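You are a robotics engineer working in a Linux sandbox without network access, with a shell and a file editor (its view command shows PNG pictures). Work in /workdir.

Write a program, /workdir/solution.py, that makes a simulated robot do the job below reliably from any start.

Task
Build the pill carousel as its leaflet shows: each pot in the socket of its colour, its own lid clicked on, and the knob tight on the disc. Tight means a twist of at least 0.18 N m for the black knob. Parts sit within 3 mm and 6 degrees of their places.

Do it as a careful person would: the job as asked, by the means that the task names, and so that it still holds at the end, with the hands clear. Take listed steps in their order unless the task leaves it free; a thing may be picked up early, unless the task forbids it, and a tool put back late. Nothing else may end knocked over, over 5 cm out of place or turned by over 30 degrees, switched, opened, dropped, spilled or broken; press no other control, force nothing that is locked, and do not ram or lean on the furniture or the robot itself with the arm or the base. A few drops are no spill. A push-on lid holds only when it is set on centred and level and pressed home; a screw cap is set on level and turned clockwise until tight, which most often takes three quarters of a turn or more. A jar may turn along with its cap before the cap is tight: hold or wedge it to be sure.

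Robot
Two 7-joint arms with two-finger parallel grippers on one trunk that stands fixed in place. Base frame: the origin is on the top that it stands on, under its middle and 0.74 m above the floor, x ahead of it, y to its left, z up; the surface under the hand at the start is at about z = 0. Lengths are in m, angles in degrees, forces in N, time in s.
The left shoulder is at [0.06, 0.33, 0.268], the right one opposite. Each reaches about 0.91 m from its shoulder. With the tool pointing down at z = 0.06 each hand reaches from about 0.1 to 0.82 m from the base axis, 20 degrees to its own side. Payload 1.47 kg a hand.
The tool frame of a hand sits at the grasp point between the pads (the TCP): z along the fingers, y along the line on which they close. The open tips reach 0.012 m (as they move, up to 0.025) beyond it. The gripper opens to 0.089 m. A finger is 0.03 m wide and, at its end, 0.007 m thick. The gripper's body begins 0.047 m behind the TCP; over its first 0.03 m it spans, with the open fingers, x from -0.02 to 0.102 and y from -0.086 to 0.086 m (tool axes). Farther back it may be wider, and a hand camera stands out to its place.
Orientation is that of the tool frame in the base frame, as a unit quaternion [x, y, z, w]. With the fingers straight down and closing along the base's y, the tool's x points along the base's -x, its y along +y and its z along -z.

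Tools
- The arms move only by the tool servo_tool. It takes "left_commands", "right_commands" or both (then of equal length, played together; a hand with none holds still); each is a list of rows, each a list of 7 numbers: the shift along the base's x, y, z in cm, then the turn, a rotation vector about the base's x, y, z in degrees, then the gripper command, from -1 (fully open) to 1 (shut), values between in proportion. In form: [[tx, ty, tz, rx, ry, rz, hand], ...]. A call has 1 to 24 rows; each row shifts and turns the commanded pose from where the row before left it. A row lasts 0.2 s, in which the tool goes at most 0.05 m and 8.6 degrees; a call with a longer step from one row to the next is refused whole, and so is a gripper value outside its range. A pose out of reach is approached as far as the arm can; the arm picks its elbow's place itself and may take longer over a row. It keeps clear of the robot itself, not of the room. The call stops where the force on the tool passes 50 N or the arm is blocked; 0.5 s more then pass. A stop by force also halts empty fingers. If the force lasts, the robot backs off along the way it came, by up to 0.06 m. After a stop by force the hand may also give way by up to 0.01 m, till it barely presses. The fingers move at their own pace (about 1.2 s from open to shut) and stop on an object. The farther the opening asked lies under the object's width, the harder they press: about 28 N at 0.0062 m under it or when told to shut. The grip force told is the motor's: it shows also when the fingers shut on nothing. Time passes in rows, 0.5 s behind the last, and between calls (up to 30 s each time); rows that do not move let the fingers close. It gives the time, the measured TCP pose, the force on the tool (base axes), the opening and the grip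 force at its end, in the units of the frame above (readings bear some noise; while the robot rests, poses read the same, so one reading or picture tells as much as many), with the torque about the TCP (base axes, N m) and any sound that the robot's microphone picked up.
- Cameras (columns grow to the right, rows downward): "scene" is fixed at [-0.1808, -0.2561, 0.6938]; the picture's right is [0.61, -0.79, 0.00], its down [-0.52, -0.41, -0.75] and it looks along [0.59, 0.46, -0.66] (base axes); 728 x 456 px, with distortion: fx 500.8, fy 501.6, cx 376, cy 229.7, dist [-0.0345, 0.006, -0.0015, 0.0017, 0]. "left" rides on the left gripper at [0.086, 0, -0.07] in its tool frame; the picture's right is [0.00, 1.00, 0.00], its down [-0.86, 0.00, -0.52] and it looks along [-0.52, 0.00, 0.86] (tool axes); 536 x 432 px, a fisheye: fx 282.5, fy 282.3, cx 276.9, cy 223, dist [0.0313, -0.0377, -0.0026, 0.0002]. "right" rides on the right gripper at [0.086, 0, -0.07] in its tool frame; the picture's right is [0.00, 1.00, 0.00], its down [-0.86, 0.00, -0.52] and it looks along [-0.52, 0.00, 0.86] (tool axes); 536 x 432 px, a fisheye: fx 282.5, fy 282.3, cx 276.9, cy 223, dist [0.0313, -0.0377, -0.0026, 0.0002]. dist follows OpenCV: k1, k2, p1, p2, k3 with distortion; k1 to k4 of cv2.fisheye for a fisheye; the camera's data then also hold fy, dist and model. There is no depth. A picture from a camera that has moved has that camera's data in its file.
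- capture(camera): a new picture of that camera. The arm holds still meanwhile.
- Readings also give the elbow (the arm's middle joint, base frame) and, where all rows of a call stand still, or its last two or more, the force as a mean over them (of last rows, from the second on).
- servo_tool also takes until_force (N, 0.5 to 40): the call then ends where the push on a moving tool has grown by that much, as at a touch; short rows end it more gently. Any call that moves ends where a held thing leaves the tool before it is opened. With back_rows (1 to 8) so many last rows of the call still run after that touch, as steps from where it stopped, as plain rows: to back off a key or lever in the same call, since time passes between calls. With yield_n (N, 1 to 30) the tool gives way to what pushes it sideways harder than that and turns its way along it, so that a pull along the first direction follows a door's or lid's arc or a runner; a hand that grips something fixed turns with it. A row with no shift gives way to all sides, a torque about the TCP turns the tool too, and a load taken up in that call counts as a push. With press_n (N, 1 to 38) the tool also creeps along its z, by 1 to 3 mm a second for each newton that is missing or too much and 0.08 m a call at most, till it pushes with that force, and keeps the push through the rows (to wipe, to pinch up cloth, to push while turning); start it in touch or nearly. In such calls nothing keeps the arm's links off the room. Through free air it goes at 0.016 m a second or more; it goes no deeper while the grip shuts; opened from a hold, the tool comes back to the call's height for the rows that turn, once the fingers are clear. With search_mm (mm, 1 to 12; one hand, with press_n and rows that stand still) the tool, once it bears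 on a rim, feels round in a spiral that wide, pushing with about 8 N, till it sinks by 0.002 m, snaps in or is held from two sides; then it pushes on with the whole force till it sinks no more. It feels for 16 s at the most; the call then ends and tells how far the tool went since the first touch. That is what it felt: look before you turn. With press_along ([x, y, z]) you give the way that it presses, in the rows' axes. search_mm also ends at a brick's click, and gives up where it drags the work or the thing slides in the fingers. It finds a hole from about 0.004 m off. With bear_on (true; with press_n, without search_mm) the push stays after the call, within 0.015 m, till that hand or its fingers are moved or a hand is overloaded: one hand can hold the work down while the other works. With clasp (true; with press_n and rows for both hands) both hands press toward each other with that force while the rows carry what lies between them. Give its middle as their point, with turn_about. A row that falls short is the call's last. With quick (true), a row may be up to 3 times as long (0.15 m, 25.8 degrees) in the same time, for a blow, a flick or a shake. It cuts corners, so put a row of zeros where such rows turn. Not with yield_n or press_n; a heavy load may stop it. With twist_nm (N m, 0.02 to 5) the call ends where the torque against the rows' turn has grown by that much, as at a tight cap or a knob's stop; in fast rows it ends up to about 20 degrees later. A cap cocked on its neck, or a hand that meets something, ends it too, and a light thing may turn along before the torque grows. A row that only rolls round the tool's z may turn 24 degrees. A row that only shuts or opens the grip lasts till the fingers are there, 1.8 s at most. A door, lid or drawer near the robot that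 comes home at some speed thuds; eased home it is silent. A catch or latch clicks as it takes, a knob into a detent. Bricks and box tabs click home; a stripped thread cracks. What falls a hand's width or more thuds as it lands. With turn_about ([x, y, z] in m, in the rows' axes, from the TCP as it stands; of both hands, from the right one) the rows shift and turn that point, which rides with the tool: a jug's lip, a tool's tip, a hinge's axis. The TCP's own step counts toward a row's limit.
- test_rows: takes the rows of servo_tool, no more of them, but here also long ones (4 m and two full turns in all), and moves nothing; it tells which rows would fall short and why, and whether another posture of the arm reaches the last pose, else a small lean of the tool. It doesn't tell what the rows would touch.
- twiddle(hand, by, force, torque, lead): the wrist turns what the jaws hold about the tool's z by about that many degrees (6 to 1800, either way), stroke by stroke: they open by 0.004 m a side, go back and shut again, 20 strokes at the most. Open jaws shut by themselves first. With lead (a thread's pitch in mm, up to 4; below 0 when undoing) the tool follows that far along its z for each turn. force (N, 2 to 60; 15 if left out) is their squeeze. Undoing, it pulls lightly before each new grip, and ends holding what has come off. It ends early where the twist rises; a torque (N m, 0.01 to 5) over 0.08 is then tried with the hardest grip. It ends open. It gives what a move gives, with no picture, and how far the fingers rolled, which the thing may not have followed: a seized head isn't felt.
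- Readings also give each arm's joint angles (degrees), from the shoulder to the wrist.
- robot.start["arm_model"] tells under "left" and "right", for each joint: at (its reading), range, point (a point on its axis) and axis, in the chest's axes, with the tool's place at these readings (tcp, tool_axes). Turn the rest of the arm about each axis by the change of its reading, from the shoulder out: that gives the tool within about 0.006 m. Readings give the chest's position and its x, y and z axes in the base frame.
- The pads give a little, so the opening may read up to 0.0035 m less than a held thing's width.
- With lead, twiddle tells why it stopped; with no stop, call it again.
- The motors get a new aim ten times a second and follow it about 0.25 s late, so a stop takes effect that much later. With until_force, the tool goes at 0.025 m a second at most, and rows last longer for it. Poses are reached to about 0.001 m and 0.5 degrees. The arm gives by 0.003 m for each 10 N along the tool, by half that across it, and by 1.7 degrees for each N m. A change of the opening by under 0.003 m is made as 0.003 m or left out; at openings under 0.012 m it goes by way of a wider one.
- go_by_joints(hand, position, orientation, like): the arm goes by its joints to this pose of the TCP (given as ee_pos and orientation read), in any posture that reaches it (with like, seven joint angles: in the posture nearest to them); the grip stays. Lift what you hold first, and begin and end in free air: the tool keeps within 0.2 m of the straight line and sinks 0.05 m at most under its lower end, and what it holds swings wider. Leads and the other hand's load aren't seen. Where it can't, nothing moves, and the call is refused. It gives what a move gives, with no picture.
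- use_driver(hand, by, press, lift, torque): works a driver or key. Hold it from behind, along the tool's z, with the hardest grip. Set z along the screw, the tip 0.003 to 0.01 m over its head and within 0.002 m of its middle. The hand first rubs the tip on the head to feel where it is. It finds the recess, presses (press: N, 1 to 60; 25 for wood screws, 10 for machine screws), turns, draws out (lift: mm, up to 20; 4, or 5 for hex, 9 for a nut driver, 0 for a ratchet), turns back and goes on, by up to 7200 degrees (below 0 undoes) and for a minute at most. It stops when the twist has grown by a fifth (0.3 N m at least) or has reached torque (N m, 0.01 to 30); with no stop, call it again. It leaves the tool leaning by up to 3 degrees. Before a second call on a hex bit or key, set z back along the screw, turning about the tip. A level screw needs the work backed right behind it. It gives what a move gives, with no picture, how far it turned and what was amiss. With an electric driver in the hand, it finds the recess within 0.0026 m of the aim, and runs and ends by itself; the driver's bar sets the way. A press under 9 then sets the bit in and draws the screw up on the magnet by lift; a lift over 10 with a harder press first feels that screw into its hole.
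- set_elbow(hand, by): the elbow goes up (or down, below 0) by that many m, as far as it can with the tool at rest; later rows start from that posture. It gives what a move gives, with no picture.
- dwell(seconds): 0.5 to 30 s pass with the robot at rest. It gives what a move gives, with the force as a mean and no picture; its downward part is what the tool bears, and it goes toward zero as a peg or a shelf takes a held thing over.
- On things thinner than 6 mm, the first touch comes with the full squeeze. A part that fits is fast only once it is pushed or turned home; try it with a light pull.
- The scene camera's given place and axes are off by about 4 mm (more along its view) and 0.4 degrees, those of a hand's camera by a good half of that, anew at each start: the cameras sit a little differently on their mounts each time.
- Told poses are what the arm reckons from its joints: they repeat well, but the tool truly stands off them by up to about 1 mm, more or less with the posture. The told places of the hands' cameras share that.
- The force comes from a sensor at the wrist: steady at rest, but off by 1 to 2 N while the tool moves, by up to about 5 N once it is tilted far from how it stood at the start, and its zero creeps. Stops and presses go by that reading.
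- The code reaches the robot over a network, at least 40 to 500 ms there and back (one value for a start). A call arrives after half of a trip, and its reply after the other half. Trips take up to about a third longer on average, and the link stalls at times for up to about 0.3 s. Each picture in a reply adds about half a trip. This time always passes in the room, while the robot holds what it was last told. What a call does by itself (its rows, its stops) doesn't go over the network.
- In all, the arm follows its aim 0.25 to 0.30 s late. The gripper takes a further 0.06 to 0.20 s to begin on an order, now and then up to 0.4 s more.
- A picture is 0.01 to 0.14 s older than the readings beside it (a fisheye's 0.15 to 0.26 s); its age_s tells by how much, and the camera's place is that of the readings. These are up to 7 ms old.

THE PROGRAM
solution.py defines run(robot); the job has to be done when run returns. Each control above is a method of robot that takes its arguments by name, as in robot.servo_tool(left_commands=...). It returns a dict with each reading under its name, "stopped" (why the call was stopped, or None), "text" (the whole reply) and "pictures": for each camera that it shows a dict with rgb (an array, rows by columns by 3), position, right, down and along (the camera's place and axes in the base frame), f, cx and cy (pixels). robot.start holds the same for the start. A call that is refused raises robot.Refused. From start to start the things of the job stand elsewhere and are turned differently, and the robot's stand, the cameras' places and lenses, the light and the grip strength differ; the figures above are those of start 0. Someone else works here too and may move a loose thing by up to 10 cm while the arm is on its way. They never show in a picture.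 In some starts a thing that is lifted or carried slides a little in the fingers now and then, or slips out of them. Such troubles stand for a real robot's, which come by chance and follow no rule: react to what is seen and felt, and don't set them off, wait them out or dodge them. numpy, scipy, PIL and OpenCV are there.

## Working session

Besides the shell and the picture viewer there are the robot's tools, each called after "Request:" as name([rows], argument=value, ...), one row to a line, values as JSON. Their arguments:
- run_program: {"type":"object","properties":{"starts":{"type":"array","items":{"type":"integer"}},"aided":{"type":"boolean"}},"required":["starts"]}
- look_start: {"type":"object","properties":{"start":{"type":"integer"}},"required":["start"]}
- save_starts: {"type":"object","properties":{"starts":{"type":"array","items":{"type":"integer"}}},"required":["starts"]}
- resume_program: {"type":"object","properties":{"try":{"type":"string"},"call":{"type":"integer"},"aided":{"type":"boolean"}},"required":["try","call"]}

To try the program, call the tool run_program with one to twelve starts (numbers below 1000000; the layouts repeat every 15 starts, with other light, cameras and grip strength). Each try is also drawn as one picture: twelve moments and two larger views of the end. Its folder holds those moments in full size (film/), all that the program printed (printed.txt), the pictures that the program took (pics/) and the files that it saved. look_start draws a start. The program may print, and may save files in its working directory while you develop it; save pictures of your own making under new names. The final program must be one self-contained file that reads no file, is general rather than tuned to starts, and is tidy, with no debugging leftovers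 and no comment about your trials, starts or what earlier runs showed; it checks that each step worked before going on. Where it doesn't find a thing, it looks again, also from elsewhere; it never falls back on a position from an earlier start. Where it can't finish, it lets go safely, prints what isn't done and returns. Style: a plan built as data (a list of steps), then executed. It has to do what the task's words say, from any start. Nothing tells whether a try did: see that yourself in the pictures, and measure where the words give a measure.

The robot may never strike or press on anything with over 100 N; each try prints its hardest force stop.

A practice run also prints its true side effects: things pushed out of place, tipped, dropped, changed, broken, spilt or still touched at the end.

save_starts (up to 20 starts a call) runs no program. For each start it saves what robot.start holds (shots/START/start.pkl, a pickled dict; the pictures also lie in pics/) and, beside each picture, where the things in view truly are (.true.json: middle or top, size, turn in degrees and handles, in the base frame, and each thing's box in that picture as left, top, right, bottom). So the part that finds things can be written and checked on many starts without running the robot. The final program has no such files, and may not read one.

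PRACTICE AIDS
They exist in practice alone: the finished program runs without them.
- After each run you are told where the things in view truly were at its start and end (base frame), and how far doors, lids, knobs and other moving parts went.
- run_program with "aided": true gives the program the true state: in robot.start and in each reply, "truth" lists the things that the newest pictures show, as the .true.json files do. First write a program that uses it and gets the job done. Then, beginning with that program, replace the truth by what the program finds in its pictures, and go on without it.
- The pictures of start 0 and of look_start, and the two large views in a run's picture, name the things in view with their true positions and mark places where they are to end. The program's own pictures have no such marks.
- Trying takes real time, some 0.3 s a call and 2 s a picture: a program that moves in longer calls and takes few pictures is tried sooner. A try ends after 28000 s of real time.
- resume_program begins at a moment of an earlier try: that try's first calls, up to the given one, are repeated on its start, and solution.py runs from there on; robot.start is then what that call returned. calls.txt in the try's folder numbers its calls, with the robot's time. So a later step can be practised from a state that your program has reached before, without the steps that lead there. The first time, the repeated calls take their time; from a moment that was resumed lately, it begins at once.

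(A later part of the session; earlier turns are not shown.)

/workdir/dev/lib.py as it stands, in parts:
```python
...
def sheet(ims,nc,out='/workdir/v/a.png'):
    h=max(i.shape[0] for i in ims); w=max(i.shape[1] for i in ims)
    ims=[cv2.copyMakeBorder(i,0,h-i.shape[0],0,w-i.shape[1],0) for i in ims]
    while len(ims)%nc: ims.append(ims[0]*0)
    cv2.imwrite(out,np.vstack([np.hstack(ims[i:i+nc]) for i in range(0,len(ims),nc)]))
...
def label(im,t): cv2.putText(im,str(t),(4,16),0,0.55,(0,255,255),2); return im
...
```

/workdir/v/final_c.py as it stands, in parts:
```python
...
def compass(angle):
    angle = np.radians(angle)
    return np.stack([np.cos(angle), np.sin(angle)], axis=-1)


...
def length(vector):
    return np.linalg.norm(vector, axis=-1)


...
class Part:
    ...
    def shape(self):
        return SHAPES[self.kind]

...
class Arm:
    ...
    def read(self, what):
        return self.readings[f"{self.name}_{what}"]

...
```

Request:
run_program(starts=[153,159,161])

```text
start 153: the program ran to its end; ended at 902 s after 471 calls; force stops 0; side effects: none; picture: runs/038_start153/film.png
truly, at the start (base frame, m): carousel base middle [0.407, 0.186, 0.041], turned -104.0 degrees; red pill pot middle [0.49, 0.512, 0.018], turned -74.0 degrees; orange pill pot middle [0.543, 0.412, 0.018], turned -19.0 degrees; yellow pill pot middle [0.525, 0.326, 0.018], turned 142.0 degrees; green pill pot middle [0.58, 0.508, 0.018], turned -44.0 degrees; teal pill pot middle [0.244, 0.409, 0.018], turned 114.0 degrees; blue pill pot middle [0.395, 0.414, 0.018], turned 46.0 degrees; purple pill pot middle [0.249, 0.275, 0.018], turned -170.0 degrees; grey locking disc middle [0.294, 0.571, 0.009], turned -62.0 degrees; red pot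 lid middle [0.146, 0.033, 0.006], turned 173.0 degrees; orange pot lid middle [0.423, -0.131, 0.006], turned -71.0 degrees; yellow pot lid middle [0.314, -0.051, 0.006], turned 163.0 degrees; green pot lid middle [0.417, -0.019, 0.006], turned 125.0 degrees; teal pot lid middle [0.33, 0.027, 0.006], turned 45.0 degrees; blue pot lid middle [0.171, 0.246, 0.006], turned 61.0 degrees; purple pot lid middle [0.21, 0.003, 0.006], turned 41.0 degrees
truly, at the end (base frame, m): carousel base middle [0.406, 0.186, 0.041], turned -104.0 degrees; red pill pot middle [0.47, 0.17, 0.03], turned -119.0 degrees; orange pill pot middle [0.433, 0.126, 0.03], turned -81.0 degrees; yellow pill pot middle [0.376, 0.127, 0.03], turned -29.0 degrees; green pill pot middle [0.342, 0.173, 0.03], turned -30.0 degrees; teal pill pot middle [0.356, 0.229, 0.03], turned 72.0 degrees; grey locking disc middle [0.406, 0.186, 0.061], turned -132.0 degrees; red pot lid middle [0.47, 0.17, 0.045], turned -135.0 degrees; orange pot lid middle [0.433, 0.126, 0.045], turned -33.0 degrees; yellow pot lid middle [0.376, 0.127, 0.045], turned -159.0 degrees; green pot lid middle [0.342, 0.173, 0.045], turned 110.0 degrees; teal pot lid middle [0.356, 0.229, 0.045], turned 73.0 degrees; blue pot lid middle [0.408, 0.252, 0.045], turned 141.0 degrees; purple pot lid middle [0.459, 0.226, 0.045], turned 92.0 degrees; black knob middle [0.406, 0.186, 0.081], turned -116.0 degrees; nebuliser leaflet middle [0.53, -0.364, 0.133], turned -103.0 degrees
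The carousel is built.

start 159: the program ran to its end; ended at 1203 s after 625 calls; force stops 0; side effects: none; picture: runs/038_start159/film.png
truly, at the start (base frame, m): carousel base middle [0.342, 0.291, 0.041], turned -93.0 degrees; red pill pot middle [0.184, 0.357, 0.018], turned -100.0 degrees; orange pill pot middle [0.335, 0.58, 0.018], turned 21.0 degrees; yellow pill pot middle [0.198, 0.436, 0.018], turned 13.0 degrees; green pill pot middle [0.125, 0.518, 0.018], turned -179.0 degrees; teal pill pot middle [0.17, 0.288, 0.018], turned -50.0 degrees; blue pill pot middle [0.29, 0.496, 0.018], turned -118.0 degrees; purple pill pot middle [0.469, 0.426, 0.018], turned 88.0 degrees; grey locking disc middle [0.449, 0.6, 0.009], turned 77.0 degrees; red pot lid middle [0.391, 0.063, 0.006], turned -90.0 degrees; orange pot lid middle [0.359, -0.085, 0.006], turned 92.0 degrees; yellow pot lid middle [0.303, 0.052, 0.006], turned -171.0 degrees; green pot lid middle [0.124, 0.196, 0.006], turned -67.0 degrees; teal pot lid middle [0.23, 0.051, 0.006], turned -108.0 degrees; blue pot lid middle [0.436, -0.015, 0.006], turned -140.0 degrees; purple pot lid middle [0.101, 0.094, 0.006], turned -23.0 degrees
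truly, at the end (base frame, m): carousel base middle [0.342, 0.291, 0.041], turned -93.0 degrees; red pill pot middle [0.408, 0.288, 0.03], turned -122.0 degrees; green pill pot middle [0.281, 0.265, 0.03], turned 99.0 degrees; teal pill pot middle [0.284, 0.322, 0.03], turned -24.0 degrees; blue pill pot middle [0.331, 0.356, 0.03], turned -149.0 degrees; purple pill pot middle [0.386, 0.341, 0.03], turned 62.0 degrees; grey locking disc middle [0.342, 0.291, 0.061], turned 34.0 degrees; red pot lid middle [0.408, 0.288, 0.045], turned -73.0 degrees; orange pot lid middle [0.381, 0.238, 0.045], turned 85.0 degrees; yellow pot lid middle [0.325, 0.227, 0.045], turned -120.0 degrees; green pot lid middle [0.281, 0.265, 0.045], turned -20.0 degrees; teal pot lid middle [0.284, 0.322, 0.045], turned -52.0 degrees; blue pot lid middle [0.331, 0.356, 0.045], turned -147.0 degrees; purple pot lid middle [0.386, 0.341, 0.045], turned 13.0 degrees; black knob middle [0.342, 0.291, 0.08], turned 140.0 degrees; nebuliser leaflet middle [0.554, -0.276, 0.133], turned -96.0 degrees
Setback while trying to click the yellow lid on: stopped in row 5 (left hand): the held thing left the tool; the commanded pose is now the measured one
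Setback while trying to click the green lid on: stopped in row 4 (left hand): the held thing left the tool; the commanded pose is now the measured one
Setback while trying to set the knob on the stud: stopped in row 4 (left hand): the held thing left the tool; the commanded pose is now the measured one
The carousel is built.

start 161: the program ran to its end; ended at 880 s after 477 calls; force stops 0; side effects: none; picture: runs/038_start161/film.png
truly, at the start (base frame, m): carousel base middle [0.364, 0.2, 0.041], turned -101.0 degrees; red pill pot middle [0.546, 0.506, 0.018], turned -104.0 degrees; orange pill pot middle [0.465, 0.37, 0.018], turned 89.0 degrees; yellow pill pot middle [0.113, 0.124, 0.018], turned -128.0 degrees; green pill pot middle [0.522, 0.425, 0.018], turned -108.0 degrees; teal pill pot middle [0.133, 0.237, 0.018], turned -54.0 degrees; blue pill pot middle [0.285, 0.415, 0.018], turned 115.0 degrees; purple pill pot middle [0.272, 0.531, 0.018], turned 136.0 degrees; grey locking disc middle [0.415, 0.516, 0.009], turned -72.0 degrees; red pot lid middle [0.258, 0.027, 0.006], turned -57.0 degrees; orange pot lid middle [0.133, 0.043, 0.006], turned -20.0 degrees; yellow pot lid middle [0.335, 0.019, 0.006], turned 30.0 degrees; green pot lid middle [0.239, 0.355, 0.006], turned 163.0 degrees; teal pot lid middle [0.418, -0.009, 0.006], turned -44.0 degrees; blue pot lid middle [0.307, -0.077, 0.006], turned -88.0 degrees; purple pot lid middle [0.367, 0.354, 0.006], turned 124.0 degrees
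truly, at the end (base frame, m): carousel base middle [0.364, 0.2, 0.041], turned -101.0 degrees; orange pill pot middle [0.395, 0.142, 0.03], turned 55.0 degrees; yellow pill pot middle [0.337, 0.14, 0.03], turned -88.0 degrees; green pill pot middle [0.3, 0.184, 0.03], turned -136.0 degrees; teal pill pot middle [0.31, 0.24, 0.03], turned -36.0 degrees; grey locking disc middle [0.364, 0.201, 0.061], turned -122.0 degrees; red pot lid middle [0.429, 0.188, 0.045], turned -6.0 degrees; orange pot lid middle [0.395, 0.142, 0.045], turned -3.0 degrees; yellow pot lid middle [0.337, 0.14, 0.045], turned 44.0 degrees; green pot lid middle [0.3, 0.184, 0.045], turned 166.0 degrees; teal pot lid middle [0.31, 0.24, 0.045], turned -50.0 degrees; blue pot lid middle [0.362, 0.266, 0.045], turned 48.0 degrees; purple pot lid middle [0.414, 0.243, 0.045], turned 151.0 degrees; black knob middle [0.364, 0.2, 0.08], turned 126.0 degrees; nebuliser leaflet middle [0.531, -0.342, 0.133], turned -101.0 degrees; nebuliser compressor middle [0.314, -0.259, 0.046], turned -101.0 degrees
Setback while trying to put the teal pot in its socket: stopped in row 12 (left hand): the held thing left the tool; the commanded pose is now the measured one
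The carousel is built.
```

```bash
cd /workdir; cmp solution.py v/final_c.py && cmp solution.py runs/038_start161/solution.py && cmp solution.py runs/036_start150/solution.py && echo "same as tested"; grep -n -i -E "open\(|truth|pickle|imwrite|debug|trial|start [0-9]|TODO" solution.py; grep -n -E "^(import|from) |print\(" solution.py; cat runs/036_*/printed.txt runs/038_*/printed.txt | sed 's/.*left the tool.*/slip/' | sort | uniq -c; grep -l "left the tool" runs/036_*/printed.txt runs/038_*/printed.txt | wc -l
cd dev; cat > /tmp/e2.py <<'E'
from lib import *
D={153:((.406,.186),-104,(.406,.186),(.406,.186),[(.47,.17),(.433,.126),(.376,.127),(.342,.173),(.356,.229),(.408,.252),(.459,.226)]),
159:((.342,.291),-93,(.342,.291),(.342,.291),[(.408,.288),(.381,.238),(.325,.227),(.281,.265),(.284,.322),(.331,.356),(.386,.341)]),
161:((.364,.2),-101,(.364,.201),(.364,.2),[(.429,.188),(.395,.142),(.337,.14),(.3,.184),(.31,.24),(.362,.266),(.414,.243)])}
ims=[]
for s,(b,t,d,k,L) in D.items():
    b=np.array(b); want=b+0.066*compass(t+90.4-np.arange(7)*360/7)
    print(s,'lids %.1f mm disc %.1f knob %.1f'%(1e3*length(want-L).max(),1e3*length(b-d),1e3*length(b-k)))
    im=cv2.imread(sorted(glob.glob(f'/workdir/runs/038_start{s}/film/*.png'))[-1]); h,w=im.shape[:2]
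    ims.append(label(cv2.resize(im[int(.15*h):int(.85*h),int(.3*w):int(.85*w)],(440,350),interpolation=cv2.INTER_CUBIC),s))
sheet(ims,3)
E
python3 -c "import sys; sys.path.insert(0,'.'); exec(open('/tmp/e2.py').read())"
```

```text
same as tested
11:import contextlib
12:import itertools
13:from dataclasses import dataclass, field, replace
14:from functools import cached_property, lru_cache
16:import cv2
17:import numpy as np
18:from scipy import ndimage, optimize
19:from scipy.spatial.transform import Rotation
1940:        print(f"Setback while trying to {words}: {trouble}")
1969:    print("Not done: " + "; ".join(undone) if undone else "The carousel is built.")
      1 Setback while trying to click the orange lid on: out of reach
     15 The carousel is built.
      7 slip
5
153 lids 1.6 mm disc 0.0 knob 0.0
159 lids 0.8 mm disc 0.0 knob 0.0
161 lids 1.2 mm disc 1.0 knob 0.0
```

View /workdir/v/a.png

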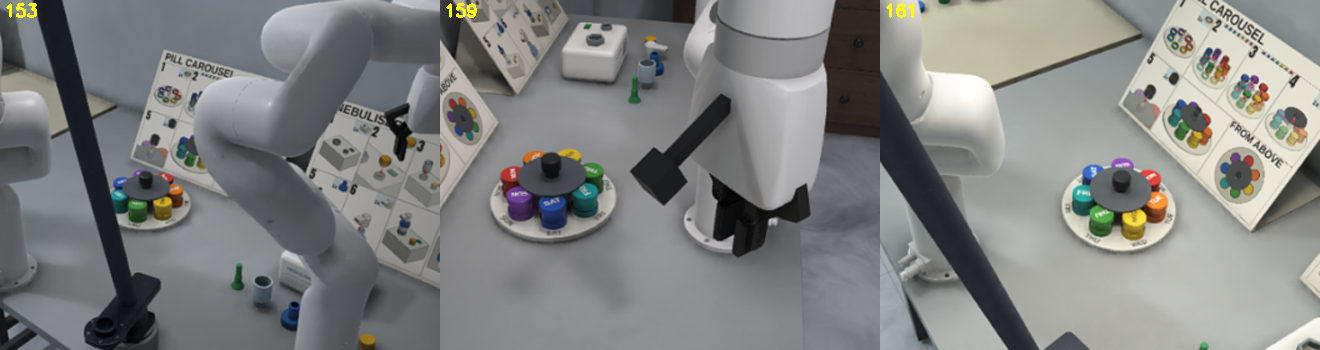

